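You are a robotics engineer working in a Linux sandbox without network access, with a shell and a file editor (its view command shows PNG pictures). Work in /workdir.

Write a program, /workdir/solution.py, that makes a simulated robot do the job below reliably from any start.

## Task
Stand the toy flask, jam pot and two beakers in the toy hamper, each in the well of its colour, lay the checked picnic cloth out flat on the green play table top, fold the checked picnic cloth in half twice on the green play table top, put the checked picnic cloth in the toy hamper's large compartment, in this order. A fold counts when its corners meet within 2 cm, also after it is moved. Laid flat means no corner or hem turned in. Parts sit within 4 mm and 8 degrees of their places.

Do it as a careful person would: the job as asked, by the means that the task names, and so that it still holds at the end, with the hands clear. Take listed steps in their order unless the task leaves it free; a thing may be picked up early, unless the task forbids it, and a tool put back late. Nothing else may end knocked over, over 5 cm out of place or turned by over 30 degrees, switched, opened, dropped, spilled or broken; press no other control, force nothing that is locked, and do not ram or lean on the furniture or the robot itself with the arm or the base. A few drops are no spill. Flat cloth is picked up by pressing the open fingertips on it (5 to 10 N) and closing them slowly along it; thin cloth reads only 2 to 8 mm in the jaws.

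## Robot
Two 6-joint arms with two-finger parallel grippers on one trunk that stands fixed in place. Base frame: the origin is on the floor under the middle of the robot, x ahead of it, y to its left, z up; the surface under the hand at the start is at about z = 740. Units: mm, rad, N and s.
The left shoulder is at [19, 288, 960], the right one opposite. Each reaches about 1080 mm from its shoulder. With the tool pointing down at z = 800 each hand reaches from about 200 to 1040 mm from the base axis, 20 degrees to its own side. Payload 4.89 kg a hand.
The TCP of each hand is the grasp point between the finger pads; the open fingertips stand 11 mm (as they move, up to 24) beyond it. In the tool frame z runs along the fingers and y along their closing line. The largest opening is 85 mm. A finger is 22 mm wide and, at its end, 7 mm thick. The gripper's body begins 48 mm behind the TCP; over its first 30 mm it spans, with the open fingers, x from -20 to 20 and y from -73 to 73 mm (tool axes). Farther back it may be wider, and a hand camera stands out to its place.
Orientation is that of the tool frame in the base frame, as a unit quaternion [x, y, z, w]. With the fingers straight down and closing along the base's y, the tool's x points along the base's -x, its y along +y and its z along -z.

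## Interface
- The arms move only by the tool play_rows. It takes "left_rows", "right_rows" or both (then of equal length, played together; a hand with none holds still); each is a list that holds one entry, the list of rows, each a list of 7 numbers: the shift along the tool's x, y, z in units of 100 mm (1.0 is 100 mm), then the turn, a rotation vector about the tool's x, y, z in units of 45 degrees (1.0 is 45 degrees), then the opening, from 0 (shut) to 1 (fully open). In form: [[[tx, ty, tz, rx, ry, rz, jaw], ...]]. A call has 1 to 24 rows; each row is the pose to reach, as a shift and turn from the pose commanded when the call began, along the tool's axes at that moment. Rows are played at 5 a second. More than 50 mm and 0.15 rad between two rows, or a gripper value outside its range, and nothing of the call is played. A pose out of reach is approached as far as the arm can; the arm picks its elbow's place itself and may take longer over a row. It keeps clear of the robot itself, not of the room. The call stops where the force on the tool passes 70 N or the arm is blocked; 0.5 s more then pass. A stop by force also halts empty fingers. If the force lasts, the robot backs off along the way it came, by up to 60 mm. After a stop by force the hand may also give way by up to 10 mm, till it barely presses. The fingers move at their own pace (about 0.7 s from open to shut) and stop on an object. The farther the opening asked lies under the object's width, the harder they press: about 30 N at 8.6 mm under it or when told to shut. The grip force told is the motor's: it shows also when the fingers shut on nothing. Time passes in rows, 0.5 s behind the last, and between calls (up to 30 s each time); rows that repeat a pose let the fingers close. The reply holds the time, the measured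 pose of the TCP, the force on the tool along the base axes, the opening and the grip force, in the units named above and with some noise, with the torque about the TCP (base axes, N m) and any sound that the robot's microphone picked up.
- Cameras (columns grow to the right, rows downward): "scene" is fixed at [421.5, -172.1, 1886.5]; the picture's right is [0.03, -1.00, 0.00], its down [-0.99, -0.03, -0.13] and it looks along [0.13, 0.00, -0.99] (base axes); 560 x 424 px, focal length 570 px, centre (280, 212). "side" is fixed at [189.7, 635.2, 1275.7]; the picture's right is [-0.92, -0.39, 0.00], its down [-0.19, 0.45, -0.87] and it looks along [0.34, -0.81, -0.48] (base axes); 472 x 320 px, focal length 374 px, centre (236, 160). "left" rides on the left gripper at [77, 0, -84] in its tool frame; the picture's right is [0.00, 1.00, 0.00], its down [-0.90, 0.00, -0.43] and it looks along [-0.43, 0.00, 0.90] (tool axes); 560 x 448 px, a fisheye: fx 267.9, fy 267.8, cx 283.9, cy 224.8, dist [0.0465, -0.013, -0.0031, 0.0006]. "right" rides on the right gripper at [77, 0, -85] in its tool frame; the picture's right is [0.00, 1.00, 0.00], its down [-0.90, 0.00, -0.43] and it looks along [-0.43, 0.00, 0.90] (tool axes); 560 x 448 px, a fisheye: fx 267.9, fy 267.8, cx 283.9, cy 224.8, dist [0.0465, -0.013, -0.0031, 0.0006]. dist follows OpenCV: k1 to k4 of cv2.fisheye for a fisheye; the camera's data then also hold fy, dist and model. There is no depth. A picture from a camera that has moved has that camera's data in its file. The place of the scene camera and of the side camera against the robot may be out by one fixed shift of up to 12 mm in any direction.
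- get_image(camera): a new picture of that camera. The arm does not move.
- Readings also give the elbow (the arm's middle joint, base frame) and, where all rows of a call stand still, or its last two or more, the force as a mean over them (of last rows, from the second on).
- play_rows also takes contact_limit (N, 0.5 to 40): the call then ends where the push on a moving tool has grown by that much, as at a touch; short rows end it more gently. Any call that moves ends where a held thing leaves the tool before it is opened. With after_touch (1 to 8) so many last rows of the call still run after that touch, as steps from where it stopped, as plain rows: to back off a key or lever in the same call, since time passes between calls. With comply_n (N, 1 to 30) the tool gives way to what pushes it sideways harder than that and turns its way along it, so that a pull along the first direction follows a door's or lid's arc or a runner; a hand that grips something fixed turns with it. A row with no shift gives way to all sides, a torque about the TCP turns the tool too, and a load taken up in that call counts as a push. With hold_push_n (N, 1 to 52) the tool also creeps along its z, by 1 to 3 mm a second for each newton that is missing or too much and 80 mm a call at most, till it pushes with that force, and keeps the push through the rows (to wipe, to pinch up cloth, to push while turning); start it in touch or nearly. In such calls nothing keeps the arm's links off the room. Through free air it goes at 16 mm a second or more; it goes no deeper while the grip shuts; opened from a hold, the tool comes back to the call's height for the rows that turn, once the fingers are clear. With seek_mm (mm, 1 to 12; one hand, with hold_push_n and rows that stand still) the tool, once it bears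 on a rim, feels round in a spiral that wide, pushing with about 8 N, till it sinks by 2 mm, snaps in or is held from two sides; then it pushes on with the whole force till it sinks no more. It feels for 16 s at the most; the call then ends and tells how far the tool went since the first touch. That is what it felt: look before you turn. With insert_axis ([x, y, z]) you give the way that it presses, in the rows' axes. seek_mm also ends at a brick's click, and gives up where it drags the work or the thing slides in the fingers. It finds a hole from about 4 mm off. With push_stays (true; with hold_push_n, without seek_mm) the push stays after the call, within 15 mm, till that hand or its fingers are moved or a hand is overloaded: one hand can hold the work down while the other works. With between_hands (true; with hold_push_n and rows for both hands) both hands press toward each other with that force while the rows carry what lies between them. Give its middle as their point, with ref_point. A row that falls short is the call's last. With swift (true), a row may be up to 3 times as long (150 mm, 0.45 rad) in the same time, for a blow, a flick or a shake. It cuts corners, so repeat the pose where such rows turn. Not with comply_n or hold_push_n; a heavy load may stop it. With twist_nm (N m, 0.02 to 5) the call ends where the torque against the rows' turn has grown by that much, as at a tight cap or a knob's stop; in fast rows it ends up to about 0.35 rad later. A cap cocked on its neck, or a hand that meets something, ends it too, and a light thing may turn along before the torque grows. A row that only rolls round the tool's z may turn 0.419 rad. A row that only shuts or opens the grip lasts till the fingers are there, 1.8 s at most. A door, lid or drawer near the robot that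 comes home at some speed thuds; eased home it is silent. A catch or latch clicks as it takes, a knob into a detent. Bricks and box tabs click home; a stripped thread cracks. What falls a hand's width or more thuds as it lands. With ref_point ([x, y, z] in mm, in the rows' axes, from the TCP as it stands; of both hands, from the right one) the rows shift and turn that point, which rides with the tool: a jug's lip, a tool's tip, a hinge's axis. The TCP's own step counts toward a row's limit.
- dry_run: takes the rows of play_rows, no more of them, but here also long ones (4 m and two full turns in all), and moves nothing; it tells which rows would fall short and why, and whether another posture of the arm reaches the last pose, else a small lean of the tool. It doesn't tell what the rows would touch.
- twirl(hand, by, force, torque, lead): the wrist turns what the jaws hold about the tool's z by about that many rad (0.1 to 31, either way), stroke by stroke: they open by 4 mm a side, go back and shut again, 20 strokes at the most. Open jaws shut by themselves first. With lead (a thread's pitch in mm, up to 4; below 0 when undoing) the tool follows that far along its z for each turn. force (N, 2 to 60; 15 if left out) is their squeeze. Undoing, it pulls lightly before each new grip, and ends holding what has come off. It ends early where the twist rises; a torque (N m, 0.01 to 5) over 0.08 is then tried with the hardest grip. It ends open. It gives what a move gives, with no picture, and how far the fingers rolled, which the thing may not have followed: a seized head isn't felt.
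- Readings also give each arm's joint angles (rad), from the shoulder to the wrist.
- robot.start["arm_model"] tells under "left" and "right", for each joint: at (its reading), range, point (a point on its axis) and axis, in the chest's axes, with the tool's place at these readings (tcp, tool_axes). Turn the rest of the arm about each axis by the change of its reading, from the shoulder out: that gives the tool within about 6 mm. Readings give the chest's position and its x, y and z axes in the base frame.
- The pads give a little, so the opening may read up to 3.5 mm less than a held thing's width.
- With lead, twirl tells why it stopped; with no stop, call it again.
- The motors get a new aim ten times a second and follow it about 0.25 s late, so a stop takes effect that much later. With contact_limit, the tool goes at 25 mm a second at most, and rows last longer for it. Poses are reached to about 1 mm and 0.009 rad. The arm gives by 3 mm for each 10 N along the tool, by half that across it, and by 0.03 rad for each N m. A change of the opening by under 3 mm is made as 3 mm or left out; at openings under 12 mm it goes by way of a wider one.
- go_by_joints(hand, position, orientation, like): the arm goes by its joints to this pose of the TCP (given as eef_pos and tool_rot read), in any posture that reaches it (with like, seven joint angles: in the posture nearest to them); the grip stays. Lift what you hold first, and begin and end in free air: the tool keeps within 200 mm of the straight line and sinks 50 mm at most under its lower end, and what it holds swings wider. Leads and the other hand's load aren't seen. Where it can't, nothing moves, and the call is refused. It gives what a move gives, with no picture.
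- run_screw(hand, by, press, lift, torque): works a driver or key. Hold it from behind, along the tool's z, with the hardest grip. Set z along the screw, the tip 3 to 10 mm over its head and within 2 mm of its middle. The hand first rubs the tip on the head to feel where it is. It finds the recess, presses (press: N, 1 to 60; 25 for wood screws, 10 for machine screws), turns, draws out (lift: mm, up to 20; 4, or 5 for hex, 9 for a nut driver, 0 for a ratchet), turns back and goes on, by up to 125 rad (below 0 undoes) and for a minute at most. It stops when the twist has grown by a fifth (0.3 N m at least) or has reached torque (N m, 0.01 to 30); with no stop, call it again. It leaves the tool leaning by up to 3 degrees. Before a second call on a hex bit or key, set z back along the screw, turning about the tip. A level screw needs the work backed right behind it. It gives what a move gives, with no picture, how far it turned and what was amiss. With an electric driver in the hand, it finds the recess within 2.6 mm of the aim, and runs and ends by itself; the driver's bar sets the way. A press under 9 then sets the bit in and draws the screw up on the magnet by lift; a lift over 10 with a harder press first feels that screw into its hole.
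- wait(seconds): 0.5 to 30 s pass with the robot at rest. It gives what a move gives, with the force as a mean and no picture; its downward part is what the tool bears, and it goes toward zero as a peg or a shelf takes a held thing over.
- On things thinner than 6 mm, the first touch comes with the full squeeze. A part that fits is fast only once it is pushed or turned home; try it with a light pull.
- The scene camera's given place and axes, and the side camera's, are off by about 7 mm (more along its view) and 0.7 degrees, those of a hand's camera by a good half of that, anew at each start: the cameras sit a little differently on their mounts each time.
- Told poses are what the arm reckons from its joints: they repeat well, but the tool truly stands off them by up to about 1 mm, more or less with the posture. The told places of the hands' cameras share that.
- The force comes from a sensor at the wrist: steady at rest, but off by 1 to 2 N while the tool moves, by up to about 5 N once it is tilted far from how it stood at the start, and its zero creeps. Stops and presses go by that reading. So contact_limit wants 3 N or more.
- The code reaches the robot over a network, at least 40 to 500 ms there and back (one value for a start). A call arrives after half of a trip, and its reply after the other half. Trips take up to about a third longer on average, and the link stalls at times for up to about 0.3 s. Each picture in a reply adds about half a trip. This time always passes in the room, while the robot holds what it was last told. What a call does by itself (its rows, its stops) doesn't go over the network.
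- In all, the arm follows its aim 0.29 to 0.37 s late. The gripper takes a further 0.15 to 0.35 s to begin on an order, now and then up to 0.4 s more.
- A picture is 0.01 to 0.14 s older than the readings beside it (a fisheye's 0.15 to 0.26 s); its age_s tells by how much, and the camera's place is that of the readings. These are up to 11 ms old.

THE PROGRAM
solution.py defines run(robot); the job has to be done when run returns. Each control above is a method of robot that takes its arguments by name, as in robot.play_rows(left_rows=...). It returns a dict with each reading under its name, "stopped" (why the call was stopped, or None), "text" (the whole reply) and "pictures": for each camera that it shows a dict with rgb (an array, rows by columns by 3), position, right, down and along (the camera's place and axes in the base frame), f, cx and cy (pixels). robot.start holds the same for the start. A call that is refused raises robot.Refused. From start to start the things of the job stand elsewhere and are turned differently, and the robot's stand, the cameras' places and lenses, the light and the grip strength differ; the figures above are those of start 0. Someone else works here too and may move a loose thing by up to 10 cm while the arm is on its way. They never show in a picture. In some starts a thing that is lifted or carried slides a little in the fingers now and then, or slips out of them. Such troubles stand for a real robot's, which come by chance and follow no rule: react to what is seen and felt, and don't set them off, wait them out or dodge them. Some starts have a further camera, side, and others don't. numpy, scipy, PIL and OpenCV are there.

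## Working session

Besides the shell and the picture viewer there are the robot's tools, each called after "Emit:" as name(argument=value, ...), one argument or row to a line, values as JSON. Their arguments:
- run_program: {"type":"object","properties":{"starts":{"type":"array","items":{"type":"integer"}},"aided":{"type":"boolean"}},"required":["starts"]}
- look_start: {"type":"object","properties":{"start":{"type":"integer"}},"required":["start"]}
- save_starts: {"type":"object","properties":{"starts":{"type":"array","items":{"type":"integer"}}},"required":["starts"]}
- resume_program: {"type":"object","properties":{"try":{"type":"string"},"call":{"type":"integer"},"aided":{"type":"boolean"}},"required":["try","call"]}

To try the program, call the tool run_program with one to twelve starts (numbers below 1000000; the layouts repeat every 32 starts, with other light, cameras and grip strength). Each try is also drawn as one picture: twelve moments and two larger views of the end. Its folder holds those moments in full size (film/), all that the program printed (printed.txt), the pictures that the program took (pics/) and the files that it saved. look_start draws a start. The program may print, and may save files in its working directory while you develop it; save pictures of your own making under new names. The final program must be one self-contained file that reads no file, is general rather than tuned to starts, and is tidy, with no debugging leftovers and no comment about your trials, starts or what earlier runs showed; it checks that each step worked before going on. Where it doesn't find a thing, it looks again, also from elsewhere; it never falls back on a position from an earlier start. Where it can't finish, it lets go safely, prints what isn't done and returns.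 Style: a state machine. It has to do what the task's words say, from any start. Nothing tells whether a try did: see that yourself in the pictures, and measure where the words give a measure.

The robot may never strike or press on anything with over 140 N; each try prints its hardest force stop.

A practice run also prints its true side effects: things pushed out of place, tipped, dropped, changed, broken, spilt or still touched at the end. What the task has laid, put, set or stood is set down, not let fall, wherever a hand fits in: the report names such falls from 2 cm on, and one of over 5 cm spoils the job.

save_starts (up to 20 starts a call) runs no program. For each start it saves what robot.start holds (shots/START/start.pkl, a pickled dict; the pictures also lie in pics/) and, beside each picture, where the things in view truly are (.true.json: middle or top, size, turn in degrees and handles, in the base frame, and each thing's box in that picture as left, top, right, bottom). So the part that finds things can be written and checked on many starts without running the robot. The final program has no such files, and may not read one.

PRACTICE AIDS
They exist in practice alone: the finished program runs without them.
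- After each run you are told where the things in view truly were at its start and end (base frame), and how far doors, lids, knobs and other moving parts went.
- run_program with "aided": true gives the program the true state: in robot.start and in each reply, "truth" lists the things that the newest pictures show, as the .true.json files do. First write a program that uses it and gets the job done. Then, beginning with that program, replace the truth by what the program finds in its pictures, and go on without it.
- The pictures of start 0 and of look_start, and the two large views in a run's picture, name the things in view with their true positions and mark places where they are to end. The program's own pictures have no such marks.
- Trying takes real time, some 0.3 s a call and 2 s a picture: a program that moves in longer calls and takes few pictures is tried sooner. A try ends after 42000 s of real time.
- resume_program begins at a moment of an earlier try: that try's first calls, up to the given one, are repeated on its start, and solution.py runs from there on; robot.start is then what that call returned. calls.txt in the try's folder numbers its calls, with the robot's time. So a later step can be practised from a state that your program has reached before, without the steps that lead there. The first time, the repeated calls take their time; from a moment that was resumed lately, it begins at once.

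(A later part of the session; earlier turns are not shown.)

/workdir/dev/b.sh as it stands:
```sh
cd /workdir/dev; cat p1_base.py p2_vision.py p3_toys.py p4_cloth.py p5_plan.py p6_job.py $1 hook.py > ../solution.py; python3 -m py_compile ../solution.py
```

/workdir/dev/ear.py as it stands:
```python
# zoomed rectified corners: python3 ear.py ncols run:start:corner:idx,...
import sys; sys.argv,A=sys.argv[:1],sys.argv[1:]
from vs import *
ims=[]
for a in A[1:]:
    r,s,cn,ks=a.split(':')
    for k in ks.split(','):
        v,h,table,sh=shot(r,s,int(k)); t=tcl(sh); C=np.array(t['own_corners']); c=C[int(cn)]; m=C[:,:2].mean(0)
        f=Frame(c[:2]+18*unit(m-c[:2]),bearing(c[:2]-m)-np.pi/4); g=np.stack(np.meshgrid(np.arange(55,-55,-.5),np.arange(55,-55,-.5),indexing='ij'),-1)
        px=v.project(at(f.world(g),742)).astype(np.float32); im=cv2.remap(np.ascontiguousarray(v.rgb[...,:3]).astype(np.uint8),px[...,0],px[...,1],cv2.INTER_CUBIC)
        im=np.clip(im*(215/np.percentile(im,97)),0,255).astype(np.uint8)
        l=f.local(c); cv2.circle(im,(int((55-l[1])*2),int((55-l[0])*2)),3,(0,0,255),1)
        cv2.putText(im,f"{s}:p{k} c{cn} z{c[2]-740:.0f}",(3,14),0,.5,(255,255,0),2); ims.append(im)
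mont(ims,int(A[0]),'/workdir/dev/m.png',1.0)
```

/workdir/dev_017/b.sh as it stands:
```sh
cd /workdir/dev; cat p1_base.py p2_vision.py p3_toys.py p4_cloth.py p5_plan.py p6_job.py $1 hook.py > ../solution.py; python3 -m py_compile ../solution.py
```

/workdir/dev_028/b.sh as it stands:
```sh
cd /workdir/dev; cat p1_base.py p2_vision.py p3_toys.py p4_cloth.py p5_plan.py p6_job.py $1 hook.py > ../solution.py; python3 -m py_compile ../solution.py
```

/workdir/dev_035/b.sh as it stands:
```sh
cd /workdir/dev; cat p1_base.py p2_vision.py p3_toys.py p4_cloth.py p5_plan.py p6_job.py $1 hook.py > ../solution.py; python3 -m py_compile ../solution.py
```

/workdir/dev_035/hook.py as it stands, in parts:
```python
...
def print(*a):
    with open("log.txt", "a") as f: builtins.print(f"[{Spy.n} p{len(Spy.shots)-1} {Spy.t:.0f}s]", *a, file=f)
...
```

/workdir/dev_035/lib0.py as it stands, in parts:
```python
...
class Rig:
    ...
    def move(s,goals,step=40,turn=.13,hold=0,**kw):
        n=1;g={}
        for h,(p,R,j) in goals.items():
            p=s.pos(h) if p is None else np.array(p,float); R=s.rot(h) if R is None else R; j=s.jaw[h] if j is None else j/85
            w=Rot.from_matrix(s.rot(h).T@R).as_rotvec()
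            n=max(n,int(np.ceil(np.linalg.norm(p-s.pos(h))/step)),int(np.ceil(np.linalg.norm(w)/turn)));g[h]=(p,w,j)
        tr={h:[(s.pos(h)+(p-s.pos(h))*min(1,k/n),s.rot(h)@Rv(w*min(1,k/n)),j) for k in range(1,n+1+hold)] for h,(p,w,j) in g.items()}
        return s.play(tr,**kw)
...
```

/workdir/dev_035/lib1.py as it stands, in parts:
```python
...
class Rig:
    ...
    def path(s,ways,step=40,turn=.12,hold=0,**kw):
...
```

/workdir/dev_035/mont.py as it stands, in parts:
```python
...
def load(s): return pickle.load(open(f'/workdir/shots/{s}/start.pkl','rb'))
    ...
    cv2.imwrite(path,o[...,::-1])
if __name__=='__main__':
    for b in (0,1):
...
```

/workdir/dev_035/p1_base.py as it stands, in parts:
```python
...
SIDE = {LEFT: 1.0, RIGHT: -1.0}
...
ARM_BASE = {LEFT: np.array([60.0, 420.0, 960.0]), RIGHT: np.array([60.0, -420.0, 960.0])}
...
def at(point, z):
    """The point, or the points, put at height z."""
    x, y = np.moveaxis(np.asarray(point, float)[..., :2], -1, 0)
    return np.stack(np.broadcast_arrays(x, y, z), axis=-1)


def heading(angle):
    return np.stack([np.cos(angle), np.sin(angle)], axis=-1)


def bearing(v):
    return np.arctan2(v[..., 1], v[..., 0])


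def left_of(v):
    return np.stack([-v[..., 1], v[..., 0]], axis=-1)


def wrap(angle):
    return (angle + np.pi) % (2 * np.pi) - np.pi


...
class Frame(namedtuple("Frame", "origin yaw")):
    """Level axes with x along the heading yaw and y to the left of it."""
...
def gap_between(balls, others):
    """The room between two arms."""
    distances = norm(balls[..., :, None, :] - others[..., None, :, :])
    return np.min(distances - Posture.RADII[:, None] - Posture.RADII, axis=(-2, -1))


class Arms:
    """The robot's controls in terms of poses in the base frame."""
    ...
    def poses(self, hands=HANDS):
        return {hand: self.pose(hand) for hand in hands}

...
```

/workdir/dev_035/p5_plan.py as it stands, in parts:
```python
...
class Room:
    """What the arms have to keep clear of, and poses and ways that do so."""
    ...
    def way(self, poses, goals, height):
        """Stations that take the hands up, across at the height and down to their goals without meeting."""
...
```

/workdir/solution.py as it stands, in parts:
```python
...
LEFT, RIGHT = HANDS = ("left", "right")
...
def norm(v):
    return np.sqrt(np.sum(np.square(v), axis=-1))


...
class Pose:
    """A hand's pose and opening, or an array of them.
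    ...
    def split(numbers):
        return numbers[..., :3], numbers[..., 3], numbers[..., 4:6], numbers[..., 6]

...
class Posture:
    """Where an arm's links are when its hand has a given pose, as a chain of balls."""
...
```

```bash
cd /workdir; cat dev/crop.py | head -20; python3 dev/crop.py 4 1.7 150 170 420 370 035:5:58,59,60,61 035:9:61,62,63,64 035:1:67,68,69,70 035:0:64,65,66,67
```

```text
# python3 crop.py ncols scale x0 y0 x1 y1 run:start:idx,...
import os; os.system('rm -f /workdir/dev/m.png')
import sys,glob,cv2
from mont import mont
nc=int(sys.argv[1]); sc=float(sys.argv[2]); x0,y0,x1,y1=map(int,sys.argv[3:7]); ims=[]
for a in sys.argv[7:]:
    r,s,ks=a.split(':')
    al=sorted(f for f in glob.glob(f'/workdir/runs/{int(r):03d}_start{s}/pics/*.png') if '/000_' not in f)
    for k in [k for k in ks.split(',') if not k.isdigit() or int(k)<len(al)]:
        im=cv2.imread(al[int(k)])[y0:y1,x0:x1,::-1].copy(); cv2.putText(im,f'{s}:p{k}',(3,14),0,.5,(255,255,0),2); ims.append(im)
mont(ims,nc,'/workdir/dev/m.png',sc)
```

View /workdir/dev/m.png

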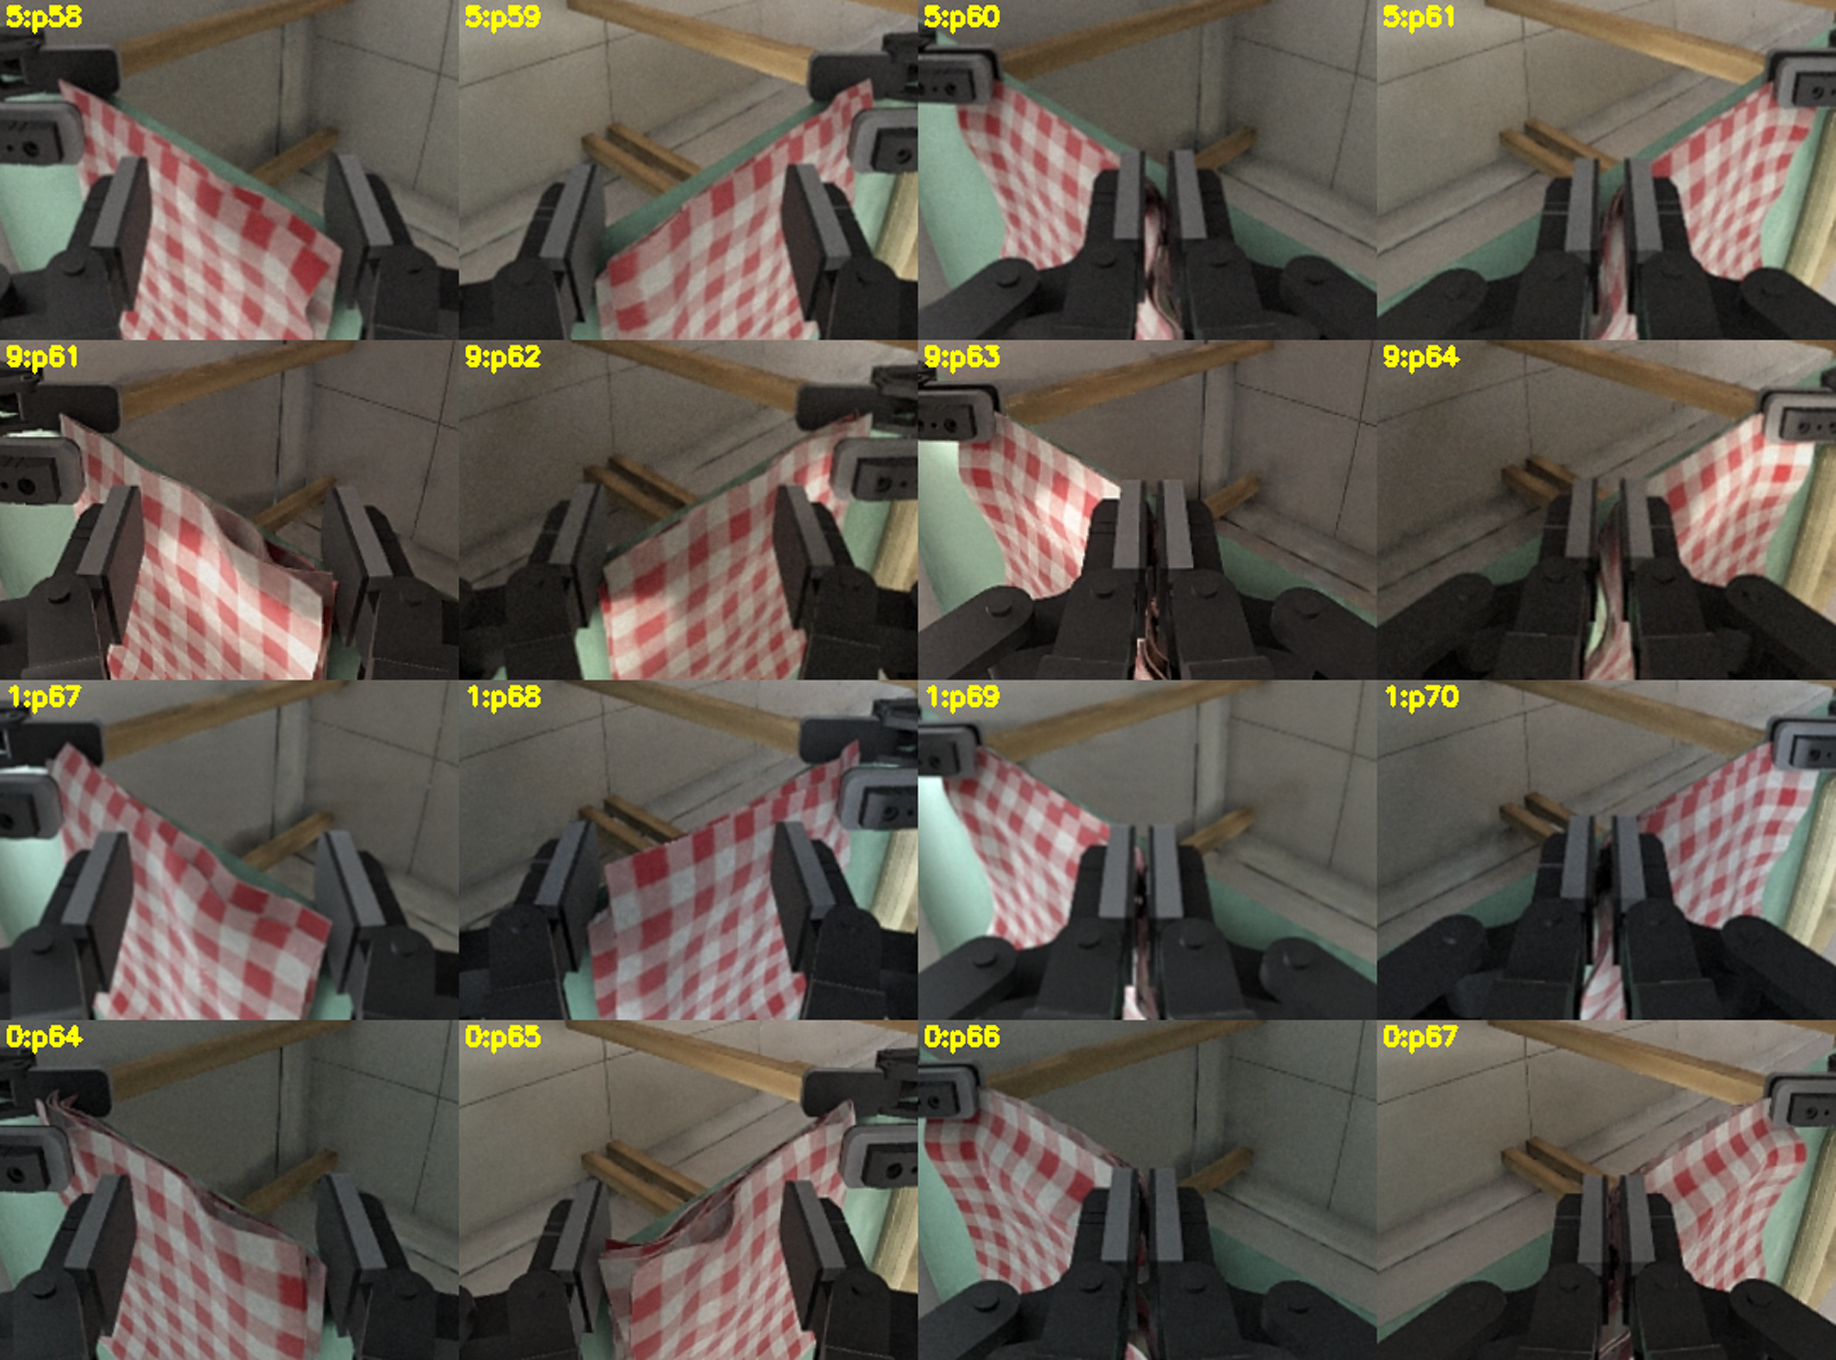

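```bash
cd /workdir && grep -n -e OOR -e 'out of reach' -e While -e CHOSE -e stretched -e pinched runs/035_start24/log.txt | cut -c1-420 | sed -n 3,30p; sed -n '86,92p;203,216p' runs/035_start24/calls.txt | tr '\n' ';'; ls runs/035_start24/film
```

```text
39:[78 p29 138s] CHOSE [(1, 87, 1.0), ('-', 115, 0.0)] d 294 merit 1.4 cost 1.5 swing -0.2 lead 0 out [-61, 27] of [(1, 1.0), (3, 1.0)]
40:[81 p29 163s] pinched [2.6, 2.3] [('r', 2.3, 5.6, 0.3), ('l', 2.0, 1.6, 0.0)]
43:[90 p31 181s]   ! 2.0 2.3 ['right hand out of reach, approached as far as the arm can: row 3 (row 3: the arm would meet the other arm; sho']
44:[90 p31 181s] While trying to lay the cloth out flat: the left hand fell short of its pose
49:[103 p33 214s] CHOSE [(0, 126, 0.0)] d 0 merit 0.2 cost 0.9 swing -1.6 lead 150 out [26] of [(0, 0.0)]
50:[106 p33 229s] pinched [0.0] [('r', 0.0, 1.9, 0.0)]
51:[109 p33 243s] pinched [4.0] [('r', 4.0, 1.5, 0.0)]
58:[124 p37 276s] CHOSE [(1, 70, 0.3), ('-', 108, 0.3)] d 240 merit 0.9 cost 1.0 swing -1.4 lead 0 out [1, 9] of [(1, 0.3), (0, 0.0), ('-', 0.3)]
59:[127 p37 296s] pinched [3.6, 4.0] [('r', 3.6, 2.1, 0.0), ('l', 4.0, 4.0, 0.1)]
62:[137 p39 320s] stretched True 228 336 [3.6, 3.6]
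68:[148 p42 341s] CHOSE [('-', 96, 1.0), ('-', 99, 0.9)] d 286 merit 1.7 cost 3.0 swing -0.3 lead -180 out [12, 1] of [(0, 0.4), ('-', 1.0), ('-', 0.9), (1, 0.0)]
69:[151 p42 356s] pinched [2.6, 7.9] [('r', 2.6, 1.9, 0.0), ('l', 7.9, 2.4, 0.0)]
76:[167 p46 390s] CHOSE [(1, 85, 1.0), ('-', 104, 0.0)] d 217 merit 1.1 cost 0.9 swing 0.6 lead 0 out [23, -4] of [(1, 1.0), (0, 0.9), ('-', 0.7)]
77:[170 p46 411s] pinched [3.3, 10.6] [('r', 3.3, 4.1, 0.0), ('l', 10.6, 1.8, 0.0)]
80:[180 p48 434s] stretched True 281 336 [10.6, 2.6]
86:[191 p51 456s] CHOSE [(0, 89, 1.0), ('-', 80, 0.7)] d 260 merit 2.0 cost 2.0 swing -2.0 lead 0 out [-37, 8] of [('-', 0.7), ('-', 0.9), (0, 1.0), (1, 0.1), (3, 0.0), (2, 0.0)]
87:[195 p51 477s] pinched [2.0, 2.0] [('r', 2.0, 3.6, 0.3), ('l', 2.0, 1.8, 0.0)]
90:[205 p53 498s] stretched True 225 336 [2.0, 2.0]
92:[209 p54 503s]   ! 2.0 2.0 ['left hand out of reach, approached as far as the arm can: row 5 (row 5: the arm would meet the other arm; shor', 'right hand out of reach, approached as far as the arm can: row 5 (row 5: the arm would meet the other arm; sho']
93:[209 p54 503s] While trying to lay the cloth out flat: the left hand fell short of its pose
94:[213 p54 518s] While letting go: there is no room to lay the cloth
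100:[225 p59 538s] While trying to see how the cloth lies: the cloth is not in sight
106:[236 p64 557s] While trying to see how the cloth lies: the cloth is not in sight
112:[247 p69 576s] While trying to see how the cloth lies: the cloth is not in sight
118:[258 p74 595s] While trying to see how the cloth lies: the cloth is not in sight
124:[269 p79 615s] While trying to see how the cloth lies: the cloth is not in sight
86 174.4 s play_rows;87 174.6 s get_image;88 178.8 s play_rows;89 179.8 s play_rows;90 181.1 s play_rows;91 182.7 s play_rows;92 184.6 s play_rows;203 494.7 s play_rows;204 495.7 s play_rows;205 497.6 s play_rows;206 497.7 s get_image;207 498.7 s play_rows;208 501.1 s play_rows;209 502.8 s play_rows;210 504.5 s play_rows;211 506.7 s play_rows;212 512.3 s play_rows;213 517.5 s play_rows;214 520.8 s play_rows;215 523.0 s play_rows;216 525.0 s play_rows;00_0s.png
01_29s.png
02_56s.png
03_78s.png
04_113s.png
05_146s.png
06_195s.png
07_256s.png
08_317s.png
09_398s.png
10_501s.png
11_620s.png
```

```bash
cd /workdir && python3 -c "
import cv2,numpy as np,glob
a=cv2.imread('runs/035_start24/film/10_501s.png'); print(a.shape)
al=sorted(f for f in glob.glob('runs/035_start24/pics/*.png') if '/000_' not in f)
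ims=[a]+[cv2.imread(al[k]) for k in (31,54)]
ims=[cv2.resize(i,(int(i.shape[1]*440/i.shape[0]),440)) for i in ims]
cv2.imwrite('dev/m.png',np.hstack(ims))"; sed -n '41,42p;88,91p' runs/035_start24/log.txt | cut -c1-200
```

```text
(400, 640, 3)
[83 p30 166s]   unshaken 722,-212,56 736,-115,277 761,-359,199 821,-405,192 open 0.22 top 316
[87 p31 174s]   shaken 704,-208,53 737,-115,277 765,-367,196 802,-399,181 open 0.22 top 315
[197 p52 480s]   unshaken 455,-401,275 686,-283,291 692,-281,63 458,-394,58 open 0.16 top 307
[201 p53 488s]   shaken 456,-402,275 686,-283,292 691,-282,63 461,-395,57 open 0.16 top 310
[205 p53 498s] stretched True 225 336 [2.0, 2.0]
[206 p54 498s]   taut 317,-281,274 328,-553,288 322,-561,63 323,-292,54 open 0.14 top 310
```

View /workdir/dev/m.png

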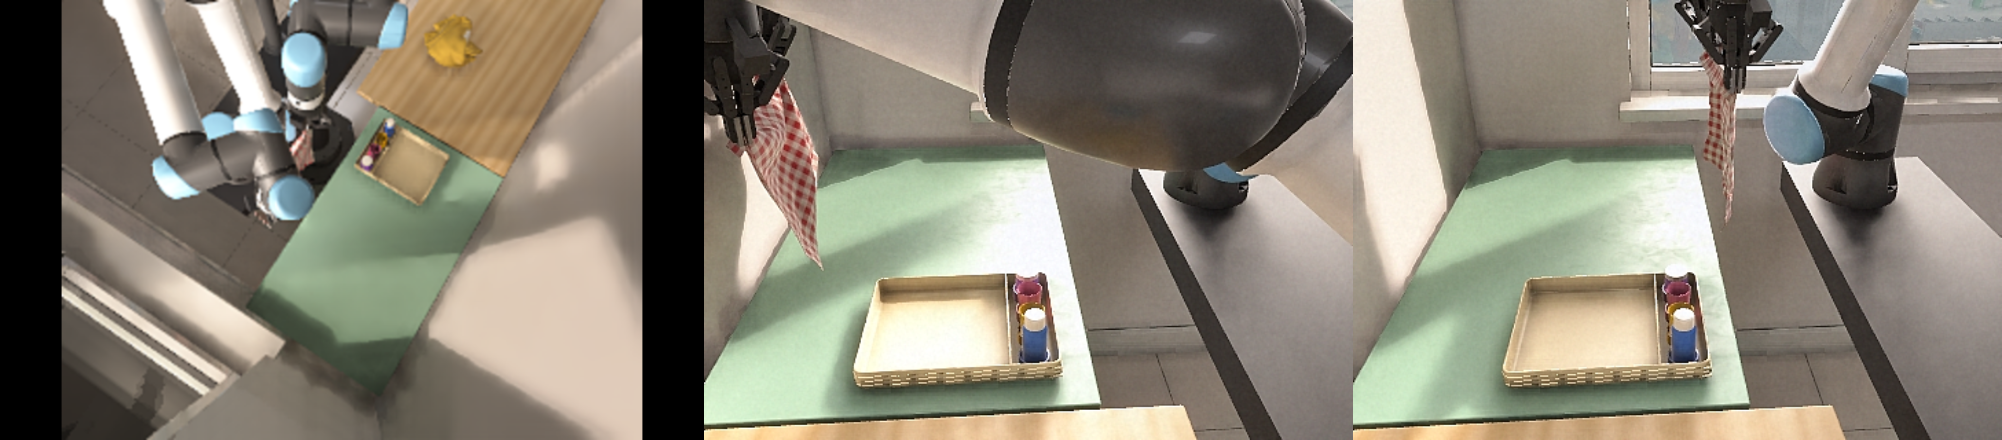

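```bash
cd /workdir && cat > /tmp/t.py <<'E'
import os
os.chdir('/tmp')
exec(open('/workdir/solution.py').read())
print=builtins.print
names='f f f f f f cam camb h1 h2 h3 centre c2 second s2 first fa1 fa2 fa3 elbow ua0 ua1 ua2'.split()
for x,z,yl,yr in ((305,1030,-305,-530),(280,1030,-300,-525),(280,890,-300,-525),(280,860,-270,-500),(280,1030,-250,-480),(330,890,-300,-525),(380,890,-300,-525)):
  for a,b in ((-1.57,1.57),(-1.57,-1.57),(0,0)):
    L,R=Posture(LEFT,Pose((x,yl,z),a,(0,0),0.)),Posture(RIGHT,Pose((x,yr,z),b,(0,0),0.))
    d=norm(L.balls[:,None]-R.balls)-Posture.RADII[:,None]-Posture.RADII; i,j=np.unravel_index(d.argmin(),d.shape)
    print(x,z,yl,a,b,int(d.min()),names[i],names[j],L.balls[i].round(),R.balls[j].round(),int(L.slack),int(R.slack))
print(dict(zip(names,R.balls.round().tolist())))
E
python3 /tmp/t.py; grep -l 'meet the other' runs/*/log.txt | tr '\n' ' '; grep -h 'leant\|meet' runs/0[23]*/log.txt | cut -c1-160 | head
```

```text
305 1030 -305 -1.57 1.57 51 centre second [ 305. -305. 1296.] [ 246. -449. 1296.] 75 38
305 1030 -305 -1.57 -1.57 51 centre second [ 305. -305. 1296.] [ 246. -449. 1296.] 75 161
305 1030 -305 0 0 48 cam ua2 [ 228. -305. 1138.] [  93. -236. 1128.] 75 161
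280 1030 -300 -1.57 1.57 44 centre second [ 280. -300. 1296.] [ 228. -439. 1296.] 86 30
280 1030 -300 -1.57 -1.57 44 centre second [ 280. -300. 1296.] [ 228. -439. 1296.] 86 151
280 1030 -300 0 0 23 cam ua2 [ 203. -300. 1138.] [ 100. -228. 1116.] 86 151
280 890 -300 -1.57 1.57 1 second ua2 [ 234. -211. 1156.] [ 107. -238. 1127.] 139 21
280 890 -300 -1.57 -1.57 1 second ua2 [ 234. -211. 1156.] [ 107. -238. 1127.] 139 21
280 890 -300 0 0 1 second ua2 [ 234. -211. 1156.] [ 107. -238. 1127.] 139 21
280 860 -270 -1.57 1.57 16 second ua2 [ 233. -182. 1126.] [  94. -236. 1127.] 176 -10
280 860 -270 -1.57 -1.57 16 second ua2 [ 233. -182. 1126.] [  94. -236. 1127.] 176 -10
280 860 -270 0 0 16 second ua2 [ 233. -182. 1126.] [  94. -236. 1127.] 176 -10
280 1030 -250 -1.57 1.57 60 centre second [ 280. -250. 1296.] [ 217. -402. 1296.] 128 43
280 1030 -250 -1.57 -1.57 60 centre second [ 280. -250. 1296.] [ 217. -402. 1296.] 128 146
280 1030 -250 0 0 37 cam ua2 [ 203. -250. 1138.] [  69. -217. 1108.] 128 146
330 890 -300 -1.57 1.57 54 second ua2 [ 279. -214. 1156.] [  99. -261. 1150.] 124 47
330 890 -300 -1.57 -1.57 54 second ua2 [ 279. -214. 1156.] [  99. -261. 1150.] 124 51
330 890 -300 0 0 54 second ua2 [ 279. -214. 1156.] [  99. -261. 1150.] 124 51
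380 890 -300 -1.57 1.57 71 centre second [ 380. -300. 1156.] [ 305. -459. 1156.] 105 60
380 890 -300 -1.57 -1.57 71 centre second [ 380. -300. 1156.] [ 305. -459. 1156.] 105 86
380 890 -300 0 0 71 centre second [ 380. -300. 1156.] [ 305. -459. 1156.] 105 86
{'f': [380.0, -567.0, 977.0], 'cam': [303.0, -525.0, 998.0], 'camb': [330.0, -525.0, 1028.0], 'h1': [380.0, -525.0, 1002.0], 'h2': [380.0, -525.0, 1050.0], 'h3': [380.0, -525.0, 1100.0], 'centre': [380.0, -525.0, 1156.0], 'c2': [343.0, -492.0, 1156.0], 'second': [305.0, -459.0, 1156.0], 's2': [261.0, -509.0, 1156.0], 'first': [216.0, -559.0, 1156.0], 'fa1': [155.0, -504.0, 1209.0], 'fa2': [93.0, -449.0, 1262.0], 'fa3': [31.0, -394.0, 1315.0], 'elbow': [-31.0, -340.0, 1367.0], 'ua0': [58.0, -239.0, 1367.0], 'ua1': [81.0, -259.0, 1266.0], 'ua2': [104.0, -280.0, 1164.0]}
runs/004_start0/log.txt runs/004_start10/log.txt runs/004_start13/log.txt runs/004_start16/log.txt runs/004_start18/log.txt runs/004_start19/log.txt runs/004_start2/log.txt runs/004_start8/log.txt runs/007_start22/log.txt runs/007_start8/log.txt runs/010_start0/log.txt runs/014_start5/log.txt runs/015_start1/log.txt runs/015_start12/log.txt runs/015_start24/log.txt runs/015_start4/log.txt runs/035_start24/log.txt [122 p36 269s]   ! 0.0 0.0 ['the right forearm leant on something, up to 10 N']
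[90 p31 181s]   ! 2.0 2.3 ['right hand out of reach, approached as far as the arm can: row 3 (row 3: the arm would meet the other arm; sho']
[209 p54 503s]   ! 2.0 2.0 ['left hand out of reach, approached as far as the arm can: row 5 (row 5: the arm would meet the other arm; shor', 'right hand out of
```

```bash
cd /workdir && grep -l dry_run dev/*.py dev/old/* runs/*/calls.txt 2>/dev/null | head; grep -h -i -m3 'meet the other' runs/015_start*/log.txt runs/004_start0/log.txt runs/007_start8/log.txt | cut -c1-330 | head -8
```

```text
[105 p34 284s]   ! ['left hand out of reach, approached as far as the arm can: row 24 (row 24: the arm would meet the other arm; sh']
[106 p34 287s]   ! ['left hand out of reach, approached as far as the arm can: row 3 (row 3: the arm would meet the other arm; shor']
[145 p41 434s]   ! ['left hand out of reach, approached as far as the arm can: row 23 (row 23: the arm would meet the other arm; sh']
[129 p38 326s]   ! ['left hand out of reach, approached as far as the arm can: row 23 (row 23: the arm would meet the other arm; sh']
[130 p38 328s]   ! ['left hand out of reach, approached as far as the arm can: row 3 (row 3: the arm would meet the other arm; shor']
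[131 p38 330s]   ! ['right hand out of reach, approached as far as the arm can: row 3 (row 3: the arm would meet the other arm; sho']
[89 p30 215s]   ! ['left hand out of reach, approached as far as the arm can: row 24 (row 24: the arm would meet the other arm; sh']
[203 p49 508s]   ! ['right hand out of reach, approached as far as the arm can: row 19 (row 19: the arm would meet the other arm; s']
```

```bash
cd /workdir && cat > dev/dry.py <<'E'

def run(robot):
    arms = Arms(robot); rng = np.random.default_rng(1); out = []
    room = Room(Frame(np.array([575., -385.]), 0.), Frame(np.array([500., -117.]), 0.))
    home = {LEFT: Pose((520, -150, 1000), -0.8), RIGHT: Pose((520, -480, 1000), 0.0)}
    arms.move(*room.way(arms.poses(), home, 1000))
    while len(out) < 420:
        near = len(out) % 2
        c = np.array([rng.uniform(260, 400) if near else rng.uniform(400, 950), rng.uniform(-560, -130)])
        lead = rng.choice([0, 0, 0.26]) if near else rng.uniform(-1.9, 1.9); span = rng.uniform(120, 270); z = rng.uniform(750, 1080)
        P = {}
        for hand in HANDS:
            p = c + SIDE[hand] * span / 2 * left_of(heading(lead)); away = bearing(p - ARM_BASE[hand][:2])
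            yaw = away + wrap(lead + rng.integers(4) * np.pi / 2 + rng.normal() * .2 - away)
            P[hand] = Pose(at(p, z), yaw, rng.normal(size=2) * .3 * rng.integers(2), 0.0)
        gap = gap_between(*(Posture(h, P[h]).balls for h in HANDS)); sl = min(Posture(h, P[h]).slack for h in HANDS)
        if not -25 < gap < 60 or sl < 5 or max(abs(P[h].yaw - home[h].yaw) for h in HANDS) > 3: continue
        rows = {h + "_rows": [arms.rows(h, Pose(*Pose.split(np.linspace(home[h].numbers, P[h].numbers, 7)[1:])))] for h in HANDS}
        try: t = robot.dry_run(**rows)["text"]
        except robot.Refused as e: t = "REF " + str(e)
        out.append(({h: P[h].numbers for h in HANDS}, gap, t))
    pickle.dump(out, open("dry.pkl", "wb"))
E
sh dev/b.sh dry.py
```

```text
(no output)
```

Emit:
run_program(
  starts=[24],
  aided=true,
)

```text
start 24: the program ran to its end; ended at 57 s after 421 calls; force stops 0; side effects: none; picture: runs/036_start24/film.png
truly, at the start (base frame, mm): toy flask middle [355.0, -280.0, 781.0], turned -99.0 degrees; toy beaker middle [560.0, -306.0, 765.0], turned -76.0 degrees; toy beaker middle [471.0, -333.0, 765.0], turned -63.0 degrees; toy jam pot middle [665.0, -337.0, 764.0], turned 173.0 degrees; checked picnic cloth middle [465.0, -483.0, 762.0], its own corners [[388.0, -485.0, 741.0], [413.0, -385.0, 741.0], [447.0, -454.0, 755.0], [470.0, -566.0, 741.0]], 21% lying open; green play table top top [575.0, -385.0, 740.0], turned 90.0 degrees; toy hamper's large compartment top [532.0, -117.0, 744.0], turned 90.0 degrees; toy hamper middle [500.0, -117.0, 755.0], turned -90.0 degrees
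truly, at the end (base frame, mm): toy flask middle [355.0, -280.0, 781.0], turned -99.0 degrees; toy beaker middle [560.0, -306.0, 765.0], turned -76.0 degrees; toy beaker middle [471.0, -333.0, 765.0], turned -63.0 degrees; toy jam pot middle [665.0, -337.0, 764.0], turned 173.0 degrees; checked picnic cloth middle [465.0, -483.0, 762.0], its own corners [[388.0, -485.0, 741.0], [413.0, -385.0, 741.0], [447.0, -454.0, 755.0], [470.0, -566.0, 741.0]], 21% lying open; green play table top top [575.0, -385.0, 740.0], turned 90.0 degrees; toy hamper's large compartment top [532.0, -117.0, 744.0], turned 90.0 degrees; toy hamper middle [500.0, -117.0, 755.0], turned -90.0 degrees
```

```bash
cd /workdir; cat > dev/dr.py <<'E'
import pickle,re,collections
exec(open('/workdir/dev/p1_base.py').read())
D=pickle.load(open('/workdir/runs/036_start24/dry.pkl','rb'))
names='f f f f f f cam camb h1 h2 h3 centre c2 second s2 first fa1 fa2 fa3 elbow ua0 ua1 ua2'.split()
if __name__=='__main__':
    for k,v in collections.Counter(re.sub(r'[\d.]+','#',t)[:260] for _,_,t in D).most_common(7): print(v,repr(k))
    print(repr([t for _,_,t in D if 'other arm' in t][0]))
E
python3 dev/dr.py
```

```text
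358 'every row is in reach'
25 'left hand would fall short: row # (row #: the arm would meet the other arm; short by # mm and # rad; another posture of the arm reaches the last pose)\nright hand would fall short: row # (row #: the arm would meet the other arm; short by # mm and # rad; another'
10 'left hand would fall short: row # (row #: the arm would meet the other arm; short by # mm and # rad; another posture of the arm reaches the last pose)'
6 'left hand would fall short: row #, # (row #: the arm would meet the other arm; short by # mm and # rad; another posture of the arm reaches the last pose)\nright hand would fall short: row #, # (row #: the arm would meet the other arm; short by # mm and # rad; a'
3 'right hand would fall short: row # (row #: the arm would meet the other arm; short by # mm and # rad; another posture of the arm reaches the last pose)'
2 'left hand would fall short: row # (row #: the arm would meet the other arm; short by # mm and # rad; another posture of the arm reaches the last pose)\nright hand would fall short: row #, # (row #: the arm would meet the other arm; short by # mm and # rad; no c'
1 'left hand would fall short: row # (row #: the arm would meet the other arm; short by # mm and # rad; no clear posture reaches the last pose from here; it does with the tool turned by [-#, -#, #] rad about the base axes)\nright hand would fall short: row # (row '
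'left hand would fall short: row 5 (row 5: the arm would meet the other arm; short by 31.0 mm and 0.087 rad; another posture of the arm reaches the last pose)\nright hand would fall short: row 5 (row 5: the arm would meet the other arm; short by 38.0 mm and 0.349 rad; another posture of the arm reaches the last pose)'
```

```bash
cd /workdir/dev && cat > /tmp/t.py <<'E'
import sys; sys.path.insert(0,'/workdir/dev')
from dr import *
st=collections.defaultdict(lambda:[[],[]])
for P,g,t in D:
    L,R=(Posture(h,Pose(*Pose.split(P[h]))) for h in HANDS)
    d=norm(L.balls[:,None]-R.balls)-Posture.RADII[:,None]-Posture.RADII; i,j=np.unravel_index(d.argmin(),d.shape)
    bad=bool(re.search(r'short: row [\d, ]*6 \(',t))
    if bad and 'other arm' not in t: print(t[:150]); continue
    st[names[i],names[j]][bad].append(int(g))
for k,(ok,bad) in st.items():
    if bad or len(ok)>8: print(k,'ok',len(ok),sorted(ok)[:7],'bad',sorted(bad))
E
python3 /tmp/t.py
```

```text
right hand would fall short: row 6 (row 6: the arm would meet the robot's body; short by 36.0 mm and 0.07 rad; no clear posture reaches the last pose 
('centre', 'second') ok 128 [-21, -20, -19, -19, -18, -13, -12] bad [-22, -22, -16, -12, -10, -8, -3, 0, 3, 6, 9, 13, 14, 16, 23, 37, 41, 47]
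('cam', 'f') ok 28 [-23, -21, -20, -11, -6, -6, 0] bad [34]
('second', 'ua2') ok 22 [-20, -11, -3, -3, -2, -2, 0] bad [-23, -22, -20, -14, -8, 0, 5, 18, 19, 21]
('cam', 'h1') ok 14 [-16, -8, -7, -3, 4, 6, 9] bad []
('centre', 'h3') ok 1 [-6] bad [-18]
('centre', 'centre') ok 26 [-16, -14, -10, -8, -7, 1, 13] bad [-18]
('centre', 'c2') ok 10 [0, 19, 20, 24, 26, 30, 34] bad [-22]
('f', 'cam') ok 36 [-20, -19, -17, -14, -9, -8, -8] bad []
('second', 'ua1') ok 6 [6, 7, 8, 53, 55, 55] bad [-15]
('f', 'f') ok 18 [0, 3, 12, 14, 14, 16, 18] bad []
('c2', 'centre') ok 3 [-15, -9, 35] bad [-8]
('second', 'cam') ok 0 [] bad [-8]
('cam', 'cam') ok 26 [-18, -14, -9, -7, -4, 0, 0] bad [-22]
('centre', 'ua2') ok 2 [-10, 46] bad [-5, -5, 14, 33]
('centre', 'fa1') ok 1 [10] bad [-10]
('c2', 'ua0') ok 1 [26] bad [-12]
('c2', 'ua2') ok 1 [14] bad [-22]
('second', 'first') ok 0 [] bad [-5]
('f', 'ua2') ok 0 [] bad [-8]
```

```bash
cd /workdir/dev && cat > /tmp/t.py <<'E'
import sys; sys.path.insert(0,'/workdir/dev')
from dr import *
from scipy.optimize import minimize
X=[];Y=[]
def balls(h,P):
    b=Posture(h,Pose(*Pose.split(P[h]))).balls
    return np.vstack([b,b[-1]+(b[-1]-b[-2]),b[-1]+2*(b[-1]-b[-2])])
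for P,g,t in D:
    bad=bool(re.search(r'short: row [\d, ]*6 \(',t))
    if bad and 'other arm' not in t or re.search(r'short: row [1-5]',t): continue
    L,R=(balls(h,P) for h in HANDS); X.append(norm(L[:,None]-R)); Y.append(bad)
X=np.array(X);Y=np.array(Y); r0=np.r_[Posture.RADII,60,60]; N=names+['ua3','ua4']
gap=lambda r:(X-r[:,None]-r).min((1,2))
def loss(r):
    d=X-r[:,None]-r; g=-4*np.log(np.exp(-d/4).sum((1,2)))
    return np.sum(np.where(Y,4,1)*np.logaddexp(0,np.where(Y,g,-g)/5))+.004*np.sum((r-r0)**2)
r=minimize(loss,r0).x; print(dict(zip(N,zip(r0.astype(int).tolist(),r.round().astype(int).tolist()))))
g=gap(r); print(len(Y),'bad',np.sort(g[Y]).round()[-14:],'ok<0',(g[~Y]<0).sum(),'before',(gap(r0)[~Y]<0).sum())
for k in np.flatnonzero(Y&(g>-2)):
    d=X[k]-r[:,None]-r; o=np.argsort(d.ravel())[:3]; print([(N[i//25],N[i%25],int(d.ravel()[i])) for i in o])
E
python3 /tmp/t.py
```

```text
{'f': (23, 12), 'cam': (24, 1), 'camb': (25, 21), 'h1': (40, 35), 'h2': (42, 38), 'h3': (46, 47), 'centre': (52, 43), 'c2': (50, 47), 'second': (52, 51), 's2': (50, 50), 'first': (56, 56), 'fa1': (48, 48), 'fa2': (46, 44), 'fa3': (50, 50), 'elbow': (66, 66), 'ua0': (90, 101), 'ua1': (80, 74), 'ua2': (80, 67), 'ua3': (60, 73), 'ua4': (60, 103)}
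393 bad [-11. -10.  -8.  -8.  -7.  -6.  -5.  -3.  -3.  -2.  -1.   3.  13.  26.] ok<0 12 before 65
[('h3', 'h3', -1), ('h3', 'camb', 12), ('h2', 'h3', 14)]
[('centre', 'second', 13), ('h3', 'second', 44), ('c2', 'second', 55)]
[('centre', 'second', 26), ('h3', 'second', 34), ('centre', 's2', 53)]
[('c2', 'centre', 3), ('second', 'centre', 7), ('h3', 'centre', 13)]
```

```bash
cd /workdir; for s in 14 5 0 3 9 1; do grep -A9 -m1 ' shut ' runs/035_start$s/log.txt | grep -e slid -e ' up ' -e down -e SEE | head -4 | cut -d' ' -f4- | cut -c1-110 | tr '\n' '|'; echo; done; grep -e SEE -e slide runs/035_start14/log.txt | tail -5 | cut -c1-170
```

```text
slid 0.47 [[-119.0, 4.5], [-116.0, 4.4]]|up 95 631,-485,1 632,-487,2 508,-490,132 509,-483,137 open 0.27 top 137|  down [1.7, 1.7] 638,-484,1 639,-487,3 623,-482,19 631,-479,17 open 0.24 top 27|SEE 638,-484,1 640,-487,3 646,-477,6 648,-476,19 open 0.26 top 19 share 0.27 True [147. 152. 152. 151.] unev 8|
slid 0.51 [[-16.4, 10.0], [-4.6, 11.0]]|up 0 851,-364,2 709,-376,138 710,-373,133 852,-363,1 open 0.26 top 138|  down [2.3, 2.1] 852,-364,2 853,-363,18 852,-360,15 852,-363,1 open 0.26 top 23|SEE 854,-377,2 859,-380,2 853,-378,4 854,-374,1 open 0.27 top 15 share 0.27 True [150. 152. 151. 149.] unev 5.|
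slid 0.50 [[-6.0, 3.0], [-3.0, 3.0]]|up 0 556,-111,135 699,-115,2 699,-115,1 556,-121,137 open 0.27 top 141|  down [2.2, 1.9] 693,-114,22 699,-115,2 699,-115,1 698,-120,15 open 0.24 top 22|SEE 698,-104,2 699,-107,2 698,-108,1 698,-111,3 open 0.26 top 16 share 0.27 True [153. 148. 146. 146.] unev 5.|
slid 0.45 [[-7.5, -4.6], [-10.5, -4.4]]|up 0 608,-299,139 608,-303,141 739,-319,1 743,-312,1 open 0.28 top 141|  down [1.6, 1.6] 746,-308,14 744,-311,17 741,-318,1 744,-312,1 open 0.25 top 23|SEE 748,-312,5 749,-315,1 741,-318,1 743,-312,1 open 0.25 top 18 share 0.27 True [151. 152. 151. 151.] unev 4.|
slid 0.48 [[-0.0, -1.5], [-3.0, -1.5]]|up 0 654,-235,135 797,-242,1 797,-244,3 654,-238,133 open 0.29 top 141|  down [2.1, 2.1] 799,-240,16 797,-242,1 797,-244,2 795,-242,18 open 0.25 top 28|SEE 801,-242,3 797,-242,1 798,-244,2 800,-246,2 open 0.26 top 15 share 0.27 True [150. 149. 148. 151.] unev 5.|
slid 0.57 [[-21.0, 10.3], [-12.0, 10.7]]|up 0 842,-314,1 838,-315,2 708,-325,141 707,-321,139 open 0.26 top 141|  down [1.5, 1.5] 843,-314,1 840,-316,3 841,-319,22 843,-317,20 open 0.25 top 22|SEE 845,-323,1 841,-325,1 852,-331,2 848,-330,5 open 0.27 top 20 share 0.27 True [151. 152. 146. 151.] unev 10|
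[175 p54 402s] SEE 638,-484,1 640,-487,3 646,-477,6 648,-476,19 open 0.26 top 19 share 0.27 True [147. 152. 152. 151.] unev 8.0
[175 p54 402s] slide [-162.4    0. ] [ 7.6 20.7] -3.05 ['0 0 0 0 0 0 0 0 0 0 0']
[182 p56 422s] SEE 501,-359,1 500,-357,3 490,-366,3 489,-366,15 open 0.27 top 17 share 0.27 True [152. 151. 149. 151.] unev 7.0
[182 p56 422s] slide [-193.9    1.4] [33.1 -0. ] 0.01 ['0 0']
[188 p58 433s] SEE 470,-359,1 469,-357,4 458,-367,-4 457,-366,7 open 0.27 top 17 share 0.27 True [151. 152. 153. 149.] unev 14.7
```

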